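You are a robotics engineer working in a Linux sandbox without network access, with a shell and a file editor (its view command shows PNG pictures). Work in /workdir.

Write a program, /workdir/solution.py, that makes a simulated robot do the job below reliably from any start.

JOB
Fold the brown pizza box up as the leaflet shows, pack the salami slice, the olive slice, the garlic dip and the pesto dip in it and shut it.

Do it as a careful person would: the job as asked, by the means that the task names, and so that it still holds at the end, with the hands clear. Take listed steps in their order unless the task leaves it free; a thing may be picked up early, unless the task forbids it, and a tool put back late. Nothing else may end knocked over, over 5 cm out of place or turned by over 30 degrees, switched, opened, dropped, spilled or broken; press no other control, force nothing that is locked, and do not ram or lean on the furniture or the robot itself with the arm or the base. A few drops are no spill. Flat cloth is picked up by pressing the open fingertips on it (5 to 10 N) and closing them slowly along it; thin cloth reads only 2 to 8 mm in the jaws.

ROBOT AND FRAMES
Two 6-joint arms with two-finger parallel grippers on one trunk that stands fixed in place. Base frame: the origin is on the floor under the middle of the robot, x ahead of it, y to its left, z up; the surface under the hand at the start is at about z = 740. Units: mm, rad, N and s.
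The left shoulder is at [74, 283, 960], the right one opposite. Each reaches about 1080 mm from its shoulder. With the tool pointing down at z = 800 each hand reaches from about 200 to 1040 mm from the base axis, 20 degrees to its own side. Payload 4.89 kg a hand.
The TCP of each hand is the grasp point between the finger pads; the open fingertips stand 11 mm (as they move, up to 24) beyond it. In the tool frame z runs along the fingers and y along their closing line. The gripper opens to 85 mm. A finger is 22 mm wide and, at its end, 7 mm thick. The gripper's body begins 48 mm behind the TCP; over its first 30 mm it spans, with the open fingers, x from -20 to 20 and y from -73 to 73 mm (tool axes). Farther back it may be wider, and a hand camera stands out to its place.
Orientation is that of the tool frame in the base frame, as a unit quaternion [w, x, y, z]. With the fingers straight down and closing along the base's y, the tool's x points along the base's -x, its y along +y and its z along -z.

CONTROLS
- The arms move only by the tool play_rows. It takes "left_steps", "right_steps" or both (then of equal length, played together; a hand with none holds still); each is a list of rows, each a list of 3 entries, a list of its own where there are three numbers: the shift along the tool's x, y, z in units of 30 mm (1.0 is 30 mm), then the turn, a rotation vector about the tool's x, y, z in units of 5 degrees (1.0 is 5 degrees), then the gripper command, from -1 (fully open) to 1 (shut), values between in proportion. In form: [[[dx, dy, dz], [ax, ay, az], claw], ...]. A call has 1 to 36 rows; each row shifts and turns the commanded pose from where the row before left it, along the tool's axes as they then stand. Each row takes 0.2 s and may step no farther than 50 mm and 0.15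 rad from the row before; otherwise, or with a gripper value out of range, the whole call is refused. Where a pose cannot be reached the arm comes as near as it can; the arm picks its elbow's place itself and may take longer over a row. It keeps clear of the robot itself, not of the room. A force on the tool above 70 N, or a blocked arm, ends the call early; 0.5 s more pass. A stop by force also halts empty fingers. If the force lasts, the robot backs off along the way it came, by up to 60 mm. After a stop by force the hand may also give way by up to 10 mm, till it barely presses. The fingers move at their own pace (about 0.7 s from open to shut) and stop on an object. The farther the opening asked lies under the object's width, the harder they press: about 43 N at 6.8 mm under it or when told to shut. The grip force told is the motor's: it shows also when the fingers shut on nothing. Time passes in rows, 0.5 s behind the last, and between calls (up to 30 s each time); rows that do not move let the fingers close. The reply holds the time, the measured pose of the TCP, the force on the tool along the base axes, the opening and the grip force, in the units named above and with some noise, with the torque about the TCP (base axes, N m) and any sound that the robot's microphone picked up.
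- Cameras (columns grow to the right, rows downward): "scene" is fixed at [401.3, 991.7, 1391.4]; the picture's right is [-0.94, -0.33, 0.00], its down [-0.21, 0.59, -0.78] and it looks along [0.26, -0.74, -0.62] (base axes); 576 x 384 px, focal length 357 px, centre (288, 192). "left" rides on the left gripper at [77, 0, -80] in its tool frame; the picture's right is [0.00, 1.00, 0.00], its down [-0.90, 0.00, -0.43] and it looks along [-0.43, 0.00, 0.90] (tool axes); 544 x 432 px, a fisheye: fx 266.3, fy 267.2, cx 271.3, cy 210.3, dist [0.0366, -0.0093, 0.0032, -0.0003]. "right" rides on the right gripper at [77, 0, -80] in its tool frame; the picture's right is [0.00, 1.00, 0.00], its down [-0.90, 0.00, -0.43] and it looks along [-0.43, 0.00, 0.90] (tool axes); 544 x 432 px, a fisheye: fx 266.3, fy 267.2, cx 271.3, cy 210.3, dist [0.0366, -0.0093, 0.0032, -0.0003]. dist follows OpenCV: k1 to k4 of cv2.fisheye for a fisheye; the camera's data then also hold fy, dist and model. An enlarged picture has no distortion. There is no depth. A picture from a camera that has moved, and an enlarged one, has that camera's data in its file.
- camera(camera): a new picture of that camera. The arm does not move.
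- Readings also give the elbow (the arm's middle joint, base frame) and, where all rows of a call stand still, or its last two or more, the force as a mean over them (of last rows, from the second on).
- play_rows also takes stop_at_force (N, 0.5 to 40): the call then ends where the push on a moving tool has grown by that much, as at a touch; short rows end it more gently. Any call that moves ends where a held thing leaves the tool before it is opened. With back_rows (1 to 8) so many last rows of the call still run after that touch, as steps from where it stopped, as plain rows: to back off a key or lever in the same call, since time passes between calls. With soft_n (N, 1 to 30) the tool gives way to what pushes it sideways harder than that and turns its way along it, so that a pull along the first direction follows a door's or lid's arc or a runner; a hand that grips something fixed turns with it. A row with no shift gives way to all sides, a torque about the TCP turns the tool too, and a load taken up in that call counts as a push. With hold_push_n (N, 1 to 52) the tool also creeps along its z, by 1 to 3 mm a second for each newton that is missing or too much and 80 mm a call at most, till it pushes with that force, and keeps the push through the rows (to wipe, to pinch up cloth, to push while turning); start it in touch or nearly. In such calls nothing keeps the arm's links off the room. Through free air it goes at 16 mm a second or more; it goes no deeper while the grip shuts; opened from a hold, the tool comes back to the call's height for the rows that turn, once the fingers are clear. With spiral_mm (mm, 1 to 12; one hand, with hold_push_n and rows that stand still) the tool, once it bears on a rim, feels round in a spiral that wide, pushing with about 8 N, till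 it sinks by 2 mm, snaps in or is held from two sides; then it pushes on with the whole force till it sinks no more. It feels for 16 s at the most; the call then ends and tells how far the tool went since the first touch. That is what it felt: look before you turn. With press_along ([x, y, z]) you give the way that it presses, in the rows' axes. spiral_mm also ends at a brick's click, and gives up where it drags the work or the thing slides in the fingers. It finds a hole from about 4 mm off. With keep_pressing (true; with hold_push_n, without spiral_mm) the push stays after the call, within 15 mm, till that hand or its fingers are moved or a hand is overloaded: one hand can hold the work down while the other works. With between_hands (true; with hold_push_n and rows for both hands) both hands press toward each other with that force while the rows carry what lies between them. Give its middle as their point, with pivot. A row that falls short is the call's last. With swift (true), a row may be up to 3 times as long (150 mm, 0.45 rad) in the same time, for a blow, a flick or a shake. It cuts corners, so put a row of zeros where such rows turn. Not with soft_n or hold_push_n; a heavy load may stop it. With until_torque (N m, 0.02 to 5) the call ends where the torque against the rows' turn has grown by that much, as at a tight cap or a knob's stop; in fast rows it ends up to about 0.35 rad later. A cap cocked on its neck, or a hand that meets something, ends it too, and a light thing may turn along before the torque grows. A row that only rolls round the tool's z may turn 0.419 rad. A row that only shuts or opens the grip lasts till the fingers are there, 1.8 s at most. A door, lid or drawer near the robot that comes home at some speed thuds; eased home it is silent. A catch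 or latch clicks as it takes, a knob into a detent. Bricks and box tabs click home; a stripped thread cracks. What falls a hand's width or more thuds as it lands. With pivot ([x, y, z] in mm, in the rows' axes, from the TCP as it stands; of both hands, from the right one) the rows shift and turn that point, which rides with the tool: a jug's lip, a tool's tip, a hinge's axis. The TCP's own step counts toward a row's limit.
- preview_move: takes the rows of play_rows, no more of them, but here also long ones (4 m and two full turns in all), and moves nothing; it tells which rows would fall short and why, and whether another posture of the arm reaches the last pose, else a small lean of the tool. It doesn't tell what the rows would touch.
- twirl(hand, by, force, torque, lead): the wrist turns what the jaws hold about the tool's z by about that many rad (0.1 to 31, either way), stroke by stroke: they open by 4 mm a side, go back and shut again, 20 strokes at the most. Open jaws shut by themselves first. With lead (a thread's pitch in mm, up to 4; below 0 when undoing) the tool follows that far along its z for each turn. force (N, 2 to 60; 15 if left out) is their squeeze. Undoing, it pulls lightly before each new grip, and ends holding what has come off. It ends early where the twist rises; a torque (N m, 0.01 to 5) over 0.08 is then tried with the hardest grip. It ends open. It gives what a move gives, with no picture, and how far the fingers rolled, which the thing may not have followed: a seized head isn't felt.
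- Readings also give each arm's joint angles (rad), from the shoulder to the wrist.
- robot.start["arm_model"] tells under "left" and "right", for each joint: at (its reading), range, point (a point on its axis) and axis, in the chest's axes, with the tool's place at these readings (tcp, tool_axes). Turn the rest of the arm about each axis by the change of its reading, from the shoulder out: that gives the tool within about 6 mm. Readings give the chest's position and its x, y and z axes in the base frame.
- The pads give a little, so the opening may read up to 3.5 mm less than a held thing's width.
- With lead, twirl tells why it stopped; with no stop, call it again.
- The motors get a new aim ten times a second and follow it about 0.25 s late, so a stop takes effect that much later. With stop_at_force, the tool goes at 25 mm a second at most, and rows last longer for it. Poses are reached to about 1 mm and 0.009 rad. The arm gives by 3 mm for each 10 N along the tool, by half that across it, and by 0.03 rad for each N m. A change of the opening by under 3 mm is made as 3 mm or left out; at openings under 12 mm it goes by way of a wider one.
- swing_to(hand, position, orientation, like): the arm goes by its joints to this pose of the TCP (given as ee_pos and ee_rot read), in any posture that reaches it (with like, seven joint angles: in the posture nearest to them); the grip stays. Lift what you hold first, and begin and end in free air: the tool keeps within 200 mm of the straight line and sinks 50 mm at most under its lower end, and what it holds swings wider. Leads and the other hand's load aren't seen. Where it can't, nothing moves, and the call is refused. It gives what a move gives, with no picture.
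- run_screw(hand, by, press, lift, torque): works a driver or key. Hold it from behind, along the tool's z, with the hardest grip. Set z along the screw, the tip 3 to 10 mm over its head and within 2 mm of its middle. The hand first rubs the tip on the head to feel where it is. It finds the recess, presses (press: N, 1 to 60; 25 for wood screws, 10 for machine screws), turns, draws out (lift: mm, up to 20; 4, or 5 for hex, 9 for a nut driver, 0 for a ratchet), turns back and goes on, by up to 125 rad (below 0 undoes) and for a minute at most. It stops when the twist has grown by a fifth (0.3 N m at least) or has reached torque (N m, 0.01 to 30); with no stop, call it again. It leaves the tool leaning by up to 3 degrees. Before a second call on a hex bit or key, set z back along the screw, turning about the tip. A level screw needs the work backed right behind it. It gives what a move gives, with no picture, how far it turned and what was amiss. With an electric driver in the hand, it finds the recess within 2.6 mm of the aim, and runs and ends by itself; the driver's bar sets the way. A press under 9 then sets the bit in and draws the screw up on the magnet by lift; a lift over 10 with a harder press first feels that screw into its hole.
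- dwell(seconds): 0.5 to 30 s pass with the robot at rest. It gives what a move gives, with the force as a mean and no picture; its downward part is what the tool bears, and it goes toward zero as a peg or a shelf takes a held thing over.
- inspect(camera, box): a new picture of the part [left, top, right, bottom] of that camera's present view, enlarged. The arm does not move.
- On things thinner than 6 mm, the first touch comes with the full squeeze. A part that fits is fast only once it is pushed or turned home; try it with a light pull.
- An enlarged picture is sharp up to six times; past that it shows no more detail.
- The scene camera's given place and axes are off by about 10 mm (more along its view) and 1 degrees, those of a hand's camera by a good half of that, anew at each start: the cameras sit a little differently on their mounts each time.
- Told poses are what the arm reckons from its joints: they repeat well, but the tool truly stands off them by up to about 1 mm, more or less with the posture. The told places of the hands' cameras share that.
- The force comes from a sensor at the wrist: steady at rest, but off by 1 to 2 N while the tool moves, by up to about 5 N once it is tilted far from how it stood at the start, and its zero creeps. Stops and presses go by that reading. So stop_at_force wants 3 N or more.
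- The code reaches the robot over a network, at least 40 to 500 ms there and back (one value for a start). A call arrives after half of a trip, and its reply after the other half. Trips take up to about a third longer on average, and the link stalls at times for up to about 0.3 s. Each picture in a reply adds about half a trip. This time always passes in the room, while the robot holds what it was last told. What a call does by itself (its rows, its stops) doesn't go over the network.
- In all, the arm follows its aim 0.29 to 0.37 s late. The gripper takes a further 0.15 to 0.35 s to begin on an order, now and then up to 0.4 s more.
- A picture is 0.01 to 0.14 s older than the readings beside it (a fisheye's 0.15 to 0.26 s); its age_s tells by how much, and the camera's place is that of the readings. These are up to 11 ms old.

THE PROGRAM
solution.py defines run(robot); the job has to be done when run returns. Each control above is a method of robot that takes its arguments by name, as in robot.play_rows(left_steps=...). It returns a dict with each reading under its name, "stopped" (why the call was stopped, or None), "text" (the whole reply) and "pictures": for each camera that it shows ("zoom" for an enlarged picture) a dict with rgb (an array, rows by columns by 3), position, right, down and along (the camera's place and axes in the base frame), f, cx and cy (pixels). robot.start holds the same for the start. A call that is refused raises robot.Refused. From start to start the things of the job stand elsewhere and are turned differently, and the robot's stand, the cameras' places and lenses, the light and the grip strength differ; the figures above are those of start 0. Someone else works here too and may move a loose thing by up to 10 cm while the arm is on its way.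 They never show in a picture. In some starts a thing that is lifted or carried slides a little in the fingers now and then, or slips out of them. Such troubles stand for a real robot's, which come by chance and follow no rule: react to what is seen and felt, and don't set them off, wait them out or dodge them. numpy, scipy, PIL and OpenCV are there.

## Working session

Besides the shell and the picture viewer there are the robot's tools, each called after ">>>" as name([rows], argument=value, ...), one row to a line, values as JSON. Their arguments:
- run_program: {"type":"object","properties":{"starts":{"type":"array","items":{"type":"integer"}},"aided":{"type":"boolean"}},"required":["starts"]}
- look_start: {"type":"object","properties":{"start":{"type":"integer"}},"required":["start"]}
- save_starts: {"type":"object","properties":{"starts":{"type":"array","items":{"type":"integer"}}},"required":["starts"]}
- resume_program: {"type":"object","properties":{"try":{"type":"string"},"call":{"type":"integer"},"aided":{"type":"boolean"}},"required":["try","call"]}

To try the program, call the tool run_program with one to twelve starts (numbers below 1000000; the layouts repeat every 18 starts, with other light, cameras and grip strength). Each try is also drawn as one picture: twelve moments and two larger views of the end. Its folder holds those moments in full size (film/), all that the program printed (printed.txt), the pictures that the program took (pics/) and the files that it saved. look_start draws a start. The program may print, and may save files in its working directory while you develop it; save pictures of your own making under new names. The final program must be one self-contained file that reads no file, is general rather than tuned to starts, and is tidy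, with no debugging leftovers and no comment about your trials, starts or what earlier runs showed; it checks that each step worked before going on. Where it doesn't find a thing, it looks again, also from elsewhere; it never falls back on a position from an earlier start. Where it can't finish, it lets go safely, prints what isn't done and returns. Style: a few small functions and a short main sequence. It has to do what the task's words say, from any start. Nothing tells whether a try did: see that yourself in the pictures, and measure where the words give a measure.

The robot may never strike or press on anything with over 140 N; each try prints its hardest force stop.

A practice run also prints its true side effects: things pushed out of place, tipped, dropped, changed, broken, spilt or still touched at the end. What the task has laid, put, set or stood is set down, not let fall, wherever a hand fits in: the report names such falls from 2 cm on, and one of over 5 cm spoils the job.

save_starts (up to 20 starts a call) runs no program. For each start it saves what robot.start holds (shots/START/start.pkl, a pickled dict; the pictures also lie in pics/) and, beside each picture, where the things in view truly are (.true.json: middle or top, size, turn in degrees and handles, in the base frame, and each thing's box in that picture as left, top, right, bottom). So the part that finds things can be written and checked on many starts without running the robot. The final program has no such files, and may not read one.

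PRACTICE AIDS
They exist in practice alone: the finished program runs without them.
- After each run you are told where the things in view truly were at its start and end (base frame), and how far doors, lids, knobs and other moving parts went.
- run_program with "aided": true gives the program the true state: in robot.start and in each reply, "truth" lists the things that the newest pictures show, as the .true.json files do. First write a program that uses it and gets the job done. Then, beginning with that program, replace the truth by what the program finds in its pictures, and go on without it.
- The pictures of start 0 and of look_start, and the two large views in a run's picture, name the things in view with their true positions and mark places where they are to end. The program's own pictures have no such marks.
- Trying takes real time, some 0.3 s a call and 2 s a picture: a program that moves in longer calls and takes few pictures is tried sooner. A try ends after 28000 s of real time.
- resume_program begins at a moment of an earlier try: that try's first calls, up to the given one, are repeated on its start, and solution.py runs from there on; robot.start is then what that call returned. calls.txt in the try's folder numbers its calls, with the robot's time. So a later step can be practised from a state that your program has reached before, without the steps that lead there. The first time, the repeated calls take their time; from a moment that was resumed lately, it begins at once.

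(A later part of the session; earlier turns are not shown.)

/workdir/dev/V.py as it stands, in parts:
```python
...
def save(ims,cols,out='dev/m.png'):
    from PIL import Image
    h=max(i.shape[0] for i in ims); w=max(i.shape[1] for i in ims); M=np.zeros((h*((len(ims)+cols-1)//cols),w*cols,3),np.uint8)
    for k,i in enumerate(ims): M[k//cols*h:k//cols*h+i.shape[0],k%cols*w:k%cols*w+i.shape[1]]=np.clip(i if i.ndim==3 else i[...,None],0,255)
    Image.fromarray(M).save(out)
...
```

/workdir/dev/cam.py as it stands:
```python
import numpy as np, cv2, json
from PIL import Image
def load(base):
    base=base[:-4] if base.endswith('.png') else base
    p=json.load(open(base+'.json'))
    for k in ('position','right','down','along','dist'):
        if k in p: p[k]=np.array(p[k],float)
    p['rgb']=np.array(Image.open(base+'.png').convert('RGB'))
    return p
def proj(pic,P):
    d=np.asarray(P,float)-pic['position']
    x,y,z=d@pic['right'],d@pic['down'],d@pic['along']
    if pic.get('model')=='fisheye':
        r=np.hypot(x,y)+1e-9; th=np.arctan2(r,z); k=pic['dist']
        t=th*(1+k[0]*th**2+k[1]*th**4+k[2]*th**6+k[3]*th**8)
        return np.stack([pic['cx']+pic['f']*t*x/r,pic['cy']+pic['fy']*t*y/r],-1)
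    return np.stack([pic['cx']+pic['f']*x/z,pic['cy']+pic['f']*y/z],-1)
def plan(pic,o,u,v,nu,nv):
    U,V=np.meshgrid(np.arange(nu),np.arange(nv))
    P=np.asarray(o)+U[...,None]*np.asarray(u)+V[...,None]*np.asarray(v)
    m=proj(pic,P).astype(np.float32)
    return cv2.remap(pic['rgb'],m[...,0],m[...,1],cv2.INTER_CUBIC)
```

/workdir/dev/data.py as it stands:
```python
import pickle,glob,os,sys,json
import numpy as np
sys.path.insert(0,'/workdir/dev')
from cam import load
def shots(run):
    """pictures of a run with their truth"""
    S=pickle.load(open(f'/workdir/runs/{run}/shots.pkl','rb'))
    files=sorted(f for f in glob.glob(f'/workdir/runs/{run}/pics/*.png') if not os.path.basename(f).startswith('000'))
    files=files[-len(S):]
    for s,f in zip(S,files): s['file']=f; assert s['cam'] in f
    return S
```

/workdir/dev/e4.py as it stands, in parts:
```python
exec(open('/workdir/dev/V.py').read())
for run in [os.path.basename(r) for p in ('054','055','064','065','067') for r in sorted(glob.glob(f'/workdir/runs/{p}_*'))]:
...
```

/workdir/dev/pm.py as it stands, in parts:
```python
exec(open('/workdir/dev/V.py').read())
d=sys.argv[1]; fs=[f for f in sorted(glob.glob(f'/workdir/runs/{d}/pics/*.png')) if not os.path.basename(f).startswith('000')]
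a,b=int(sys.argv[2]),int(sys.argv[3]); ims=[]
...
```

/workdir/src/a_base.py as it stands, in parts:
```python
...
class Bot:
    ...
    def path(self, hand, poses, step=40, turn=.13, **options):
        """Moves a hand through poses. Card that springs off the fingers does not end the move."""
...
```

```bash
cd /workdir && cat > dev/pm2.py <<'P'
exec(open('/workdir/dev/V.py').read())
ims=[]
for spec in sys.argv[1:]:
    d,a,b=spec.split(':'); fs=[f for f in sorted(glob.glob(f'/workdir/runs/{d}/pics/*.png')) if not os.path.basename(f).startswith('000')]
    for f in fs[int(a):int(b) or None]:
        im=cv2.resize(cv2.imread(f)[...,::-1].copy(),None,fx=.4,fy=.4,interpolation=cv2.INTER_AREA); cv2.putText(im,d[-3:]+' '+os.path.basename(f)[:3],(2,14),0,.5,(255,255,0),1); ims.append(im)
save(ims,6)
P
python dev/pm2.py 076_start137:-16:-10 076_start145:-16:-10; for s in 137 145; do grep dwell runs/076_start$s/calls.txt | awk '{printf "%s ", $1}' | cut -d' ' -f14-; echo; done
```

```text
188 193 212 217 236 238 239 240 244 258 263 282 287 319 

182 187 206 211 227 241 246 265 270 302 
```

View /workdir/dev/m.png

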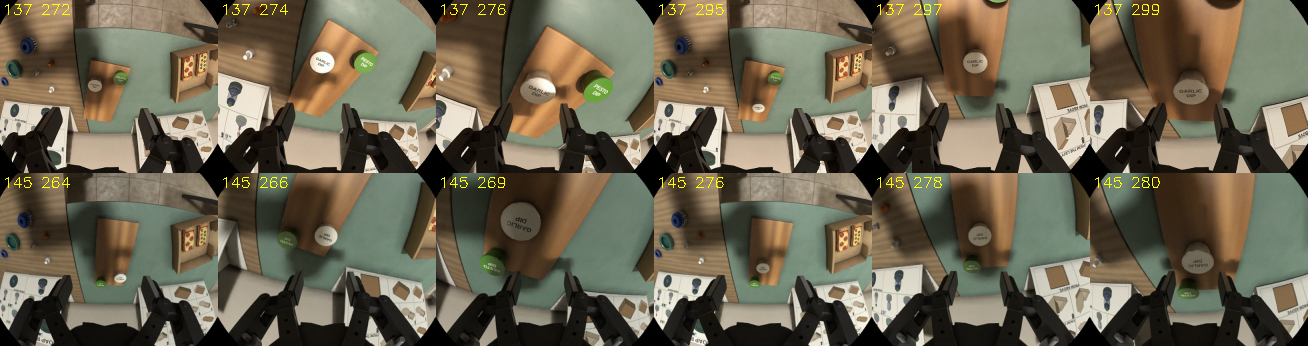

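```bash
cd /workdir; python dev/pm2.py 076_start141:-27:-2; cmp solution.py old/solution_076_12of12.py && echo same
```

```text
same
```

View /workdir/dev/m.png

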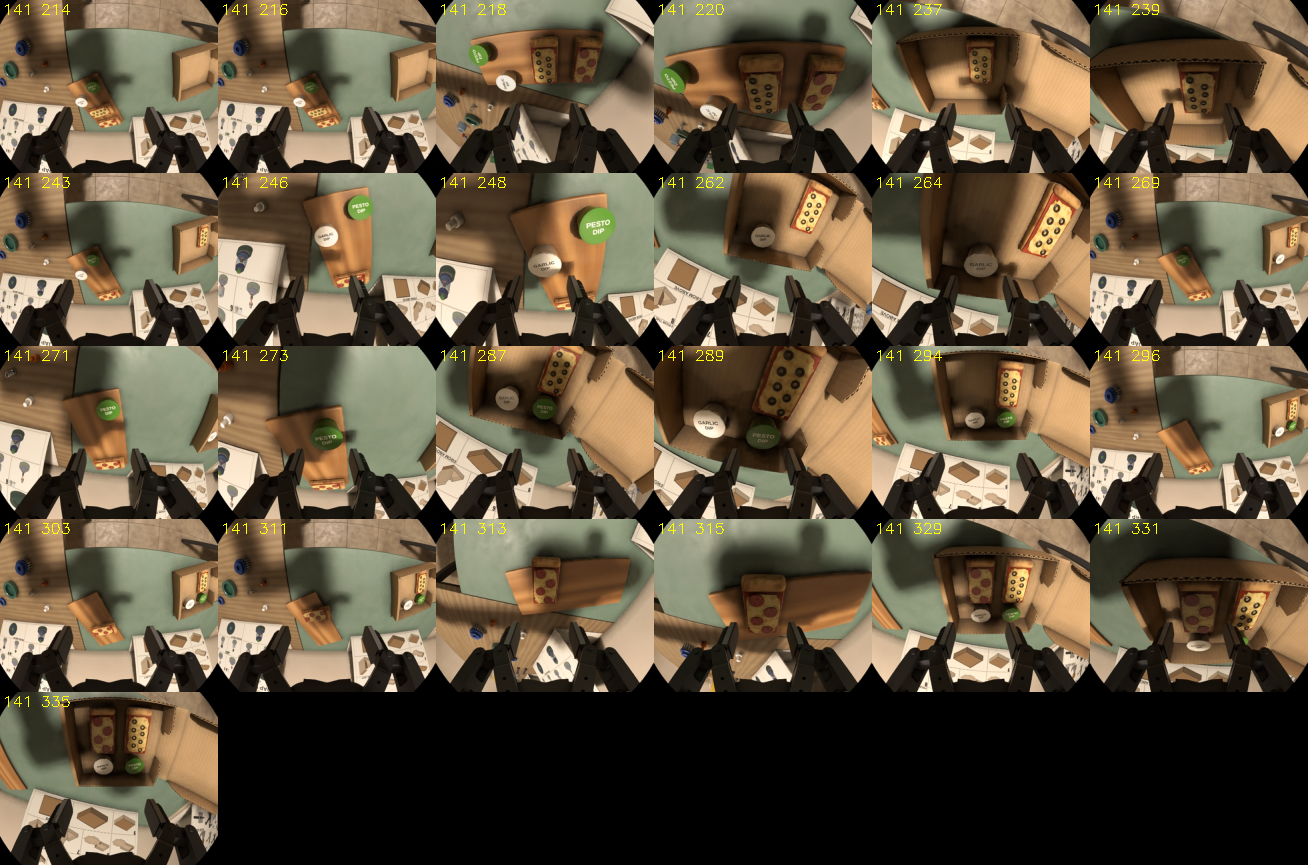

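>>> run_program(starts=[148,149,150,151,152,153], aided=false)

```text
start 148: the program ran to its end; ended at 767 s after 296 calls; force stops 0; side effects: none; picture: runs/077_start148/film.png
truly, at the start (base frame, mm): brown pizza box middle [730.0, 234.0, 741.0], turned -3.0 degrees; salami slice middle [834.0, -69.0, 760.0], turned 98.0 degrees; brown pizza box inside top [730.0, 236.0, 743.0], turned -3.0 degrees; olive slice middle [753.0, -81.0, 760.0], turned 98.0 degrees; garlic dip middle [676.0, -128.0, 763.0], turned 98.0 degrees; pesto dip middle [627.0, -64.0, 763.0], turned 98.0 degrees; soap valve middle [648.0, -305.0, 752.0], turned -90.0 degrees; pump piston middle [748.0, -330.0, 754.0], turned -90.0 degrees; brown pizza box left back ear middle [620.0, 361.0, 741.0], turned to 0.0 degrees (shut 90.0, open 0.0); serving board middle [736.0, -84.0, 745.0], turned 98.0 degrees; pump spring middle [678.0, -375.0, 753.0], turned -90.0 degrees; brown pizza box left side middle [614.0, 240.0, 741.0], turned to 0.0 degrees (shut 90.0, open 0.0); bristle head middle [578.0, -375.0, 759.0], turned -90.0 degrees; brown pizza box left lid wing middle [636.0, 481.0, 741.0], turned to 0.0 degrees (shut 90.0, open 0.0); brown pizza box back wall middle [737.0, 356.0, 741.0], turned to -0.0 degrees (shut 90.0, open 0.0); brown pizza box left front ear middle [608.0, 118.0, 741.0], turned to -0.0 degrees (shut 90.0, open 0.0)
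truly, at the end (base frame, mm): brown pizza box middle [663.0, 156.0, 741.0], turned 17.0 degrees; salami slice middle [651.0, 117.0, 753.0], turned 17.0 degrees; brown pizza box inside top [662.0, 158.0, 743.0], turned 17.0 degrees; olive slice middle [628.0, 189.0, 753.0], turned 17.0 degrees; garlic dip middle [725.0, 140.0, 756.0], turned 91.0 degrees; pesto dip middle [701.0, 211.0, 756.0], turned 83.0 degrees; brown pizza box wall top middle [690.0, 67.0, 792.0], turned to 87.4 degrees (shut 90.0, open 0.0); brown pizza box lid flap middle [688.0, 75.0, 772.0], turned to 87.3 degrees (shut 90.0, open 0.0); brown pizza box front wall middle [691.0, 63.0, 767.0], turned to 89.4 degrees (shut 90.0, open 0.0); brown pizza box inner wall middle [689.0, 70.0, 767.0], turned to 91.8 degrees (shut 90.0, open 0.0); brown pizza box lid middle [661.0, 163.0, 792.0], turned to 92.3 degrees (shut 90.0, open 0.0); serving board middle [736.0, -84.0, 745.0], turned 98.0 degrees; brown pizza box right lid wing middle [744.0, 185.0, 772.0], turned to 93.3 degrees (shut 90.0, open 0.0); brown pizza box right side middle [750.0, 183.0, 767.0], turned to 90.1 degrees (shut 90.0, open 0.0); brown pizza box left lid wing middle [579.0, 134.0, 772.0], turned to 92.3 degrees (shut 90.0, open 0.0); brown pizza box left side middle [575.0, 129.0, 767.0], turned to 90.3 degrees (shut 90.0, open 0.0)
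truly, parts that move: brown pizza box left back ear turns from 90 (shut) to 0 (open) degrees: 0 at the start, -9.7 to 144.2 on the way, 89.5 at the end; brown pizza box left side turns from 90 (shut) to 0 (open) degrees: 0 at the start, 0 to 139.3 on the way, 90.3 at the end; brown pizza box left lid wing turns from 90 (shut) to 0 (open) degrees: 0 at the start, 0 to 154.9 on the way, 92.3 at the end; brown pizza box back wall turns from 90 (shut) to 0 (open) degrees: -0 at the start, -0 to 90.5 on the way, 87.5 at the end; brown pizza box left front ear turns from 90 (shut) to 0 (open) degrees: -0 at the start, -9.7 to 143.5 on the way, 89.6 at the end; brown pizza box right back ear turns from 90 (shut) to 0 (open) degrees: 0 at the start, -6.6 to 143.5 on the way, 89.4 at the end; brown pizza box lid turns from 90 (shut) to 0 (open) degrees: 0 at the start, -0.6 to 92.3 on the way, 92.3 at the end; brown pizza box right side turns from 90 (shut) to 0 (open) degrees: 0 at the start, 0 to 137.8 on the way, 90.1 at the end

start 149: the program ran to its end; ended at 299 s after 105 calls; force stops 1, the hardest at 73 N; side effects: none; picture: runs/077_start149/film.png
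truly, at the start (base frame, mm): brown pizza box middle [804.0, 150.0, 741.0], turned -6.0 degrees; salami slice middle [952.0, -218.0, 760.0], turned 77.0 degrees; brown pizza box inside top [804.0, 152.0, 743.0], turned -6.0 degrees; olive slice middle [872.0, -200.0, 760.0], turned 77.0 degrees; garlic dip middle [784.0, -215.0, 763.0], turned 77.0 degrees; pesto dip middle [760.0, -138.0, 763.0], turned 77.0 degrees; brown pizza box left side middle [688.0, 161.0, 741.0], turned to 0.0 degrees (shut 90.0, open 0.0); brown pizza box left back ear middle [700.0, 282.0, 741.0], turned to 0.0 degrees (shut 90.0, open 0.0); brown pizza box left front ear middle [676.0, 40.0, 741.0], turned to -0.0 degrees (shut 90.0, open 0.0); bristle head middle [678.0, -475.0, 759.0], turned -90.0 degrees; soap valve middle [748.0, -405.0, 752.0], turned -90.0 degrees; brown pizza box left lid wing middle [721.0, 401.0, 741.0], turned to 0.0 degrees (shut 90.0, open 0.0); brown pizza box back wall middle [816.0, 271.0, 741.0], turned to -0.0 degrees (shut 90.0, open 0.0); brown pizza box front wall middle [792.0, 29.0, 741.0], turned to -0.0 degrees (shut 90.0, open 0.0)
truly, at the end (base frame, mm): brown pizza box middle [770.0, 169.0, 741.0], turned 2.0 degrees; salami slice middle [952.0, -218.0, 760.0], turned 77.0 degrees; brown pizza box inside top [770.0, 171.0, 743.0], turned 2.0 degrees; olive slice middle [872.0, -200.0, 760.0], turned 77.0 degrees; garlic dip middle [784.0, -215.0, 763.0], turned 77.0 degrees; pesto dip middle [760.0, -138.0, 763.0], turned 77.0 degrees; brown pizza box inner wall middle [774.0, 48.0, 811.0], turned to 1.5 degrees (shut 90.0, open 0.0); brown pizza box wall top middle [775.0, 42.0, 783.0], turned to 52.2 degrees (shut 90.0, open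 0.0); brown pizza box front wall middle [774.0, 57.0, 761.0], turned to 50.2 degrees (shut 90.0, open 0.0); brown pizza box left front ear middle [707.0, 74.0, 771.0], turned to 89.4 degrees (shut 90.0, open 0.0); brown pizza box right front ear middle [840.0, 75.0, 771.0], turned to 82.8 degrees (shut 90.0, open 0.0); brown pizza box left side middle [675.0, 166.0, 766.0], turned to 81.5 degrees (shut 90.0, open 0.0); brown pizza box right side middle [865.0, 173.0, 766.0], turned to 81.4 degrees (shut 90.0, open 0.0); brown pizza box back wall middle [766.0, 291.0, 741.0], turned to -0.0 degrees (shut 90.0, open 0.0); brown pizza box left back ear middle [671.0, 287.0, 766.0], turned to -0.8 degrees (shut 90.0, open 0.0); brown pizza box right back ear middle [862.0, 294.0, 766.0], turned to -0.8 degrees (shut 90.0, open 0.0)
truly, parts that move: brown pizza box left side turns from 90 (shut) to 0 (open) degrees: 0 at the start, 0 to 136.9 on the way, 81.5 at the end; brown pizza box left back ear turns from 90 (shut) to 0 (open) degrees: 0 at the start, -4.9 to 0 on the way, -0.8 at the end; brown pizza box left front ear turns from 90 (shut) to 0 (open) degrees: -0 at the start, -4.9 to 151.3 on the way, 89.4 at the end; brown pizza box left lid wing turns from 90 (shut) to 0 (open) degrees: 0 at the start, 0 to 0.2 on the way, 0.1 at the end; brown pizza box back wall turns from 90 (shut) to 0 (open) degrees: -0 at the start, -0 to 0.6 on the way, -0 at the end; brown pizza box front wall turns from 90 (shut) to 0 (open) degrees: -0 at the start, -0.2 to 89 on the way, 50.2 at the end; brown pizza box right back ear turns from 90 (shut) to 0 (open) degrees: 0 at the start, -4.7 to 0.1 on the way, -0.8 at the end; brown pizza box lid turns from 90 (shut) to 0 (open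) degrees: 0 at the start, -0.6 to 0 on the way, -0.6 at the end
Stopped, as an arm ran into something. Not done: folding the tray, folding the lid, packing the food, shutting the box

start 150: the program ran to its end; ended at 836 s after 319 calls; force stops 0; side effects: none; picture: runs/077_start150/film.png
truly, at the start (base frame, mm): brown pizza box middle [700.0, 134.0, 741.0], turned 22.0 degrees; salami slice middle [847.0, -232.0, 760.0], turned 76.0 degrees; brown pizza box inside top [700.0, 135.0, 743.0], turned 22.0 degrees; olive slice middle [767.0, -212.0, 760.0], turned 76.0 degrees; garlic dip middle [678.0, -225.0, 763.0], turned 76.0 degrees; pesto dip middle [656.0, -148.0, 763.0], turned 76.0 degrees; brown pizza box left back ear middle [547.0, 202.0, 741.0], turned to 0.0 degrees (shut 90.0, open 0.0); brown pizza box left side middle [592.0, 90.0, 741.0], turned to 0.0 degrees (shut 90.0, open 0.0); brown pizza box back wall middle [655.0, 246.0, 741.0], turned to -0.0 degrees (shut 90.0, open 0.0); brown pizza box left lid wing middle [511.0, 317.0, 741.0], turned to 0.0 degrees (shut 90.0, open 0.0); brown pizza box left front ear middle [638.0, -24.0, 741.0], turned to -0.0 degrees (shut 90.0, open 0.0); brown pizza box lid middle [611.0, 354.0, 741.0], turned to -0.0 degrees (shut 90.0, open 0.0); brown pizza box front wall middle [746.0, 21.0, 741.0], turned to -0.0 degrees (shut 90.0, open 0.0); brown pizza box right back ear middle [763.0, 290.0, 741.0], turned to 0.0 degrees (shut 90.0, open 0.0); soap valve middle [648.0, -355.0, 752.0], turned -90.0 degrees; brown pizza box right side middle [809.0, 177.0, 741.0], turned to 0.0 degrees (shut 90.0, open 0.0)
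truly, at the end (base frame, mm): brown pizza box middle [663.0, 156.0, 741.0], turned 17.0 degrees; salami slice middle [650.0, 117.0, 753.0], turned 17.0 degrees; brown pizza box inside top [663.0, 157.0, 743.0], turned 17.0 degrees; olive slice middle [628.0, 188.0, 753.0], turned 17.0 degrees; garlic dip middle [722.0, 141.0, 756.0], turned 76.0 degrees; pesto dip middle [703.0, 211.0, 756.0], turned 69.0 degrees; brown pizza box wall top middle [691.0, 66.0, 792.0], turned to 87.4 degrees (shut 90.0, open 0.0); brown pizza box lid flap middle [688.0, 74.0, 771.0], turned to 87.2 degrees (shut 90.0, open 0.0); brown pizza box front wall middle [692.0, 63.0, 767.0], turned to 89.4 degrees (shut 90.0, open 0.0); brown pizza box inner wall middle [690.0, 70.0, 767.0], turned to 91.8 degrees (shut 90.0, open 0.0); brown pizza box lid middle [661.0, 163.0, 792.0], turned to 92.5 degrees (shut 90.0, open 0.0); brown pizza box right lid wing middle [745.0, 185.0, 772.0], turned to 91.3 degrees (shut 90.0, open 0.0); brown pizza box right side middle [750.0, 183.0, 767.0], turned to 90.1 degrees (shut 90.0, open 0.0); brown pizza box left lid wing middle [579.0, 134.0, 772.0], turned to 91.6 degrees (shut 90.0, open 0.0); brown pizza box left side middle [576.0, 129.0, 767.0], turned to 90.7 degrees (shut 90.0, open 0.0); brown pizza box back wall middle [634.0, 249.0, 767.0], turned to 87.5 degrees (shut 90.0, open 0.0)
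truly, parts that move: brown pizza box left back ear turns from 90 (shut) to 0 (open) degrees: 0 at the start, -8.1 to 145 on the way, 89.5 at the end; brown pizza box left side turns from 90 (shut) to 0 (open) degrees: 0 at the start, 0 to 138.5 on the way, 90.7 at the end; brown pizza box back wall turns from 90 (shut) to 0 (open) degrees: -0 at the start, -0 to 90.5 on the way, 87.5 at the end; brown pizza box left lid wing turns from 90 (shut) to 0 (open) degrees: 0 at the start, -0.1 to 153.8 on the way, 91.6 at the end; brown pizza box left front ear turns from 90 (shut) to 0 (open) degrees: -0 at the start, -8.1 to 144 on the way, 89.6 at the end; brown pizza box lid turns from 90 (shut) to 0 (open) degrees: -0 at the start, -0.5 to 92.5 on the way, 92.5 at the end; brown pizza box front wall turns from 90 (shut) to 0 (open) degrees: -0 at the start, -0.1 to 90.6 on the way, 89.4 at the end; brown pizza box right back ear turns from 90 (shut) to 0 (open) degrees: 0 at the start, -6.7 to 143.7 on the way, 89.5 at the end

start 151: the program ran to its end; ended at 847 s after 286 calls; force stops 0; side effects: none; picture: runs/077_start151/film.png
truly, at the start (base frame, mm): brown pizza box middle [743.0, 178.0, 741.0], turned -4.0 degrees; salami slice middle [906.0, -225.0, 760.0], turned 70.0 degrees; brown pizza box inside top [743.0, 180.0, 743.0], turned -4.0 degrees; olive slice middle [829.0, -197.0, 760.0], turned 70.0 degrees; garlic dip middle [739.0, -202.0, 763.0], turned 70.0 degrees; pesto dip middle [725.0, -123.0, 763.0], turned 70.0 degrees; brown pizza box left back ear middle [634.0, 306.0, 741.0], turned to 0.0 degrees (shut 90.0, open 0.0); brown pizza box back wall middle [751.0, 300.0, 741.0], turned to -0.0 degrees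 (shut 90.0, open 0.0); brown pizza box left lid wing middle [652.0, 426.0, 741.0], turned to 0.0 degrees (shut 90.0, open 0.0); brown pizza box left side middle [627.0, 185.0, 741.0], turned to 0.0 degrees (shut 90.0, open 0.0); brown pizza box lid middle [758.0, 416.0, 741.0], turned to 0.0 degrees (shut 90.0, open 0.0); soap valve middle [698.0, -355.0, 752.0], turned -90.0 degrees; pump piston middle [798.0, -380.0, 754.0], turned -90.0 degrees; pump spring middle [728.0, -425.0, 753.0], turned -90.0 degrees; bristle head middle [628.0, -425.0, 759.0], turned -90.0 degrees; serving board middle [812.0, -191.0, 745.0], turned 70.0 degrees
truly, at the end (base frame, mm): brown pizza box middle [719.0, 145.0, 741.0], turned 19.0 degrees; salami slice middle [706.0, 106.0, 753.0], turned 19.0 degrees; brown pizza box inside top [718.0, 146.0, 743.0], turned 19.0 degrees; olive slice middle [682.0, 177.0, 753.0], turned 19.0 degrees; garlic dip middle [780.0, 132.0, 756.0], turned 72.0 degrees; pesto dip middle [755.0, 201.0, 756.0], turned 66.0 degrees; brown pizza box wall top middle [749.0, 56.0, 792.0], turned to 86.9 degrees (shut 90.0, open 0.0); brown pizza box lid flap middle [746.0, 64.0, 772.0], turned to 87.5 degrees (shut 90.0, open 0.0); brown pizza box front wall middle [750.0, 53.0, 767.0], turned to 89.4 degrees (shut 90.0, open 0.0); brown pizza box inner wall middle [748.0, 60.0, 767.0], turned to 92.3 degrees (shut 90.0, open 0.0); brown pizza box lid middle [717.0, 152.0, 792.0], turned to 92.1 degrees (shut 90.0, open 0.0); brown pizza box right lid wing middle [799.0, 176.0, 772.0], turned to 92.9 degrees (shut 90.0, open 0.0); brown pizza box right side middle [805.0, 174.0, 767.0], turned to 90.0 degrees (shut 90.0, open 0.0); brown pizza box left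 lid wing middle [636.0, 120.0, 772.0], turned to 92.0 degrees (shut 90.0, open 0.0); brown pizza box left side middle [632.0, 115.0, 767.0], turned to 90.4 degrees (shut 90.0, open 0.0); serving board middle [812.0, -191.0, 745.0], turned 70.0 degrees
truly, parts that move: brown pizza box left back ear turns from 90 (shut) to 0 (open) degrees: 0 at the start, -10.9 to 144 on the way, 89.5 at the end; brown pizza box back wall turns from 90 (shut) to 0 (open) degrees: -0 at the start, -0 to 90.5 on the way, 87.4 at the end; brown pizza box left lid wing turns from 90 (shut) to 0 (open) degrees: 0 at the start, -0.2 to 154.4 on the way, 92 at the end; brown pizza box left side turns from 90 (shut) to 0 (open) degrees: 0 at the start, 0 to 139.8 on the way, 90.4 at the end; brown pizza box lid turns from 90 (shut) to 0 (open) degrees: 0 at the start, -0.5 to 92.1 on the way, 92.1 at the end; brown pizza box right back ear turns from 90 (shut) to 0 (open) degrees: 0 at the start, -4.5 to 143.4 on the way, 89.4 at the end; brown pizza box right side turns from 90 (shut) to 0 (open) degrees: 0 at the start, 0 to 136.8 on the way, 90 at the end; brown pizza box right lid wing turns from 90 (shut) to 0 (open) degrees: 0 at the start, 0 to 156.1 on the way, 92.9 at the end

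start 152: the program ran to its end; ended at 793 s after 292 calls; force stops 0; side effects: none; picture: runs/077_start152/film.png
truly, at the start (base frame, mm): brown pizza box middle [774.0, 219.0, 741.0], turned 11.0 degrees; salami slice middle [838.0, -121.0, 760.0], turned -89.0 degrees; brown pizza box inside top [774.0, 221.0, 743.0], turned 11.0 degrees; olive slice middle [920.0, -119.0, 760.0], turned -89.0 degrees; garlic dip middle [1002.0, -83.0, 763.0], turned -89.0 degrees; pesto dip middle [1044.0, -152.0, 763.0], turned -89.0 degrees; brown pizza box left side middle [660.0, 197.0, 741.0], turned to 0.0 degrees (shut 90.0, open 0.0); brown pizza box left back ear middle [637.0, 316.0, 741.0], turned to 0.0 degrees (shut 90.0, open 0.0); soap valve middle [698.0, -305.0, 752.0], turned -90.0 degrees; bristle head middle [628.0, -375.0, 759.0], turned -90.0 degrees; brown pizza box left front ear middle [683.0, 77.0, 741.0], turned to -0.0 degrees (shut 90.0, open 0.0); brown pizza box back wall middle [751.0, 339.0, 741.0], turned to -0.0 degrees (shut 90.0, open 0.0); brown pizza box left lid wing middle [624.0, 436.0, 741.0], turned to 0.0 degrees (shut 90.0, open 0.0); pump spring middle [728.0, -375.0, 753.0], turned -90.0 degrees; pump piston middle [798.0, -330.0, 754.0], turned -90.0 degrees; brown pizza box front wall middle [797.0, 99.0, 741.0], turned to -0.0 degrees (shut 90.0, open 0.0)
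truly, at the end (base frame, mm): brown pizza box middle [717.0, 143.0, 741.0], turned 19.0 degrees; salami slice middle [703.0, 103.0, 753.0], turned -161.0 degrees; brown pizza box inside top [717.0, 145.0, 743.0], turned 19.0 degrees; olive slice middle [680.0, 174.0, 753.0], turned -161.0 degrees; garlic dip middle [777.0, 131.0, 756.0], turned -89.0 degrees; pesto dip middle [754.0, 200.0, 756.0], turned -85.0 degrees; brown pizza box wall top middle [747.0, 54.0, 792.0], turned to 87.2 degrees (shut 90.0, open 0.0); brown pizza box lid flap middle [745.0, 62.0, 771.0], turned to 87.3 degrees (shut 90.0, open 0.0); brown pizza box front wall middle [748.0, 51.0, 767.0], turned to 89.4 degrees (shut 90.0, open 0.0); brown pizza box inner wall middle [746.0, 58.0, 767.0], turned to 92.0 degrees (shut 90.0, open 0.0); brown pizza box lid middle [715.0, 150.0, 792.0], turned to 92.3 degrees (shut 90.0, open 0.0); brown pizza box right lid wing middle [795.0, 174.0, 772.0], turned to 100.0 degrees (shut 90.0, open 0.0); brown pizza box right side middle [804.0, 173.0, 767.0], turned to 90.4 degrees (shut 90.0, open 0.0); brown pizza box left lid wing middle [634.0, 119.0, 772.0], turned to 92.8 degrees (shut 90.0, open 0.0); brown pizza box left side middle [631.0, 114.0, 767.0], turned to 90.7 degrees (shut 90.0, open 0.0); serving board middle [938.0, -119.0, 745.0], turned -89.0 degrees
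truly, parts that move: brown pizza box left side turns from 90 (shut) to 0 (open) degrees: 0 at the start, 0 to 139.2 on the way, 90.7 at the end; brown pizza box left back ear turns from 90 (shut) to 0 (open) degrees: 0 at the start, -9.5 to 144.9 on the way, 89.5 at the end; brown pizza box left front ear turns from 90 (shut) to 0 (open) degrees: -0 at the start, -9.5 to 144 on the way, 89.6 at the end; brown pizza box back wall turns from 90 (shut) to 0 (open) degrees: -0 at the start, -0 to 90.5 on the way, 87.5 at the end; brown pizza box left lid wing turns from 90 (shut) to 0 (open) degrees: 0 at the start, -0.1 to 155.3 on the way, 92.8 at the end; brown pizza box front wall turns from 90 (shut) to 0 (open) degrees: -0 at the start, -0.1 to 90.6 on the way, 89.4 at the end; brown pizza box right back ear turns from 90 (shut) to 0 (open) degrees: 0 at the start, -6.7 to 144.1 on the way, 89.5 at the end; brown pizza box lid turns from 90 (shut) to 0 (open) degrees: 0 at the start, -0.6 to 92.3 on the way, 92.3 at the end

start 153: the program ran to its end; ended at 854 s after 316 calls; force stops 0; side effects: none; picture: runs/077_start153/film.png
truly, at the start (base frame, mm): brown pizza box middle [826.0, 96.0, 741.0], turned -9.0 degrees; salami slice middle [723.0, -188.0, 760.0], turned -87.0 degrees; brown pizza box inside top [827.0, 98.0, 743.0], turned -9.0 degrees; olive slice middle [805.0, -184.0, 760.0], turned -87.0 degrees; garlic dip middle [886.0, -145.0, 763.0], turned -87.0 degrees; pesto dip middle [929.0, -213.0, 763.0], turned -87.0 degrees; bristle head middle [678.0, -475.0, 759.0], turned -90.0 degrees; brown pizza box left back ear middle [731.0, 235.0, 741.0], turned to 0.0 degrees (shut 90.0, open 0.0); soap valve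 middle [748.0, -405.0, 752.0], turned -90.0 degrees; brown pizza box left lid wing middle [760.0, 352.0, 741.0], turned to 0.0 degrees (shut 90.0, open 0.0); brown pizza box left side middle [711.0, 115.0, 741.0], turned to 0.0 degrees (shut 90.0, open 0.0); brown pizza box back wall middle [846.0, 216.0, 741.0], turned to -0.0 degrees (shut 90.0, open 0.0); pump spring middle [778.0, -475.0, 753.0], turned -90.0 degrees; brown pizza box lid middle [865.0, 331.0, 741.0], turned to 0.0 degrees (shut 90.0, open 0.0); serving board middle [823.0, -183.0, 745.0], turned -87.0 degrees; pump piston middle [848.0, -430.0, 754.0], turned -90.0 degrees
truly, at the end (base frame, mm): brown pizza box middle [765.0, 135.0, 741.0], turned 21.0 degrees; salami slice middle [754.0, 97.0, 753.0], turned -159.0 degrees; brown pizza box inside top [765.0, 137.0, 743.0], turned 21.0 degrees; olive slice middle [812.0, -114.0, 759.0], turned -106.0 degrees; garlic dip middle [886.0, -145.0, 763.0], turned -87.0 degrees; pesto dip middle [929.0, -213.0, 763.0], turned -87.0 degrees; brown pizza box lid flap middle [670.0, 390.0, 907.0], turned to 66.1 degrees (shut 90.0, open 0.0); serving board middle [823.0, -183.0, 745.0], turned -87.0 degrees; brown pizza box wall top middle [798.0, 47.0, 792.0], turned to 87.3 degrees (shut 90.0, open 0.0); brown pizza box front wall middle [800.0, 44.0, 767.0], turned to 89.4 degrees (shut 90.0, open 0.0); brown pizza box inner wall middle [797.0, 51.0, 767.0], turned to 91.9 degrees (shut 90.0, open 0.0); brown pizza box right lid wing middle [776.0, 350.0, 847.0], turned to 93.4 degrees (shut 90.0, open 0.0); brown pizza box lid middle [693.0, 329.0, 830.0], turned to 1.7 degrees (shut 90.0, open 0.0); brown pizza box left lid wing middle [616.0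, 290.0, 847.0], turned to 93.4 degrees (shut 90.0, open 0.0); brown pizza box left side middle [680.0, 103.0, 767.0], turned to 89.9 degrees (shut 90.0, open 0.0); leaflet middle [1066.0, 85.0, 885.0], turned -89.0 degrees
truly, parts that move: brown pizza box left back ear turns from 90 (shut) to 0 (open) degrees: 0 at the start, -7.7 to 143.6 on the way, 85.8 at the end; brown pizza box left lid wing turns from 90 (shut) to 0 (open) degrees: 0 at the start, 0 to 156.1 on the way, 93.4 at the end; brown pizza box left side turns from 90 (shut) to 0 (open) degrees: 0 at the start, 0 to 138.3 on the way, 89.9 at the end; brown pizza box back wall turns from 90 (shut) to 0 (open) degrees: -0 at the start, -0 to 88.3 on the way, 37.5 at the end; brown pizza box lid turns from 90 (shut) to 0 (open) degrees: 0 at the start, -0.5 to 13.7 on the way, 1.7 at the end; brown pizza box right back ear turns from 90 (shut) to 0 (open) degrees: 0 at the start, -6.1 to 144.2 on the way, 86.6 at the end; brown pizza box right side turns from 90 (shut) to 0 (open) degrees: 0 at the start, 0 to 137.5 on the way, 90.5 at the end; brown pizza box right lid wing turns from 90 (shut) to 0 (open) degrees: 0 at the start, -0.1 to 156 on the way, 93.4 at the end
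Stopped, as the olive slice cannot be brought to its place. Not done: packing the food, shutting the box
```

```bash
cd /workdir; ls runs | tail -15; wc -l src/*.py; cat runs/077_start149/printed.txt; tail -30 runs/077_start149/calls.txt | cut -c1-260
```

```text
076_start139
076_start140
076_start141
076_start142
076_start143
076_start144
076_start145
076_start146
076_start147
077_start148
077_start149
077_start150
077_start151
077_start152
077_start153
  193 src/a_base.py
  224 src/b_model.py
   59 src/b_see.py
   83 src/b_truth.py
  156 src/c_look.py
  513 src/c_steps.py
   13 src/exp.py
   38 src/z_bad.py
    9 src/z_exp.py
   61 src/z_log.py
 1349 total
Stopped, as an arm ran into something. Not done: folding the tray, folding the lid, packing the food, shutting the box
76 223.9 s play_rows
77 231.1 s play_rows
78 233.6 s play_rows
79 237.4 s play_rows
80 240.3 s play_rows
81 245.2 s play_rows
82 253.1 s play_rows
83 255.9 s play_rows
84 257.9 s play_rows
85 261.5 s play_rows
86 263.7 s play_rows
87 265.6 s play_rows
88 269.2 s play_rows
89 270.8 s play_rows
90 272.7 s play_rows
91 276.3 s play_rows
92 277.9 s play_rows
93 279.8 s play_rows
94 283.4 s play_rows
95 285.4 s play_rows
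96 287.3 s play_rows
97 288.4 s dwell
98 289.3 s play_rows
99 290.3 s play_rows
100 291.5 s play_rows
101 294.3 s play_rows
102 295.4 s dwell
103 297.3 s play_rows
104 298.4 s play_rows
105 299.4 s play_rows
```

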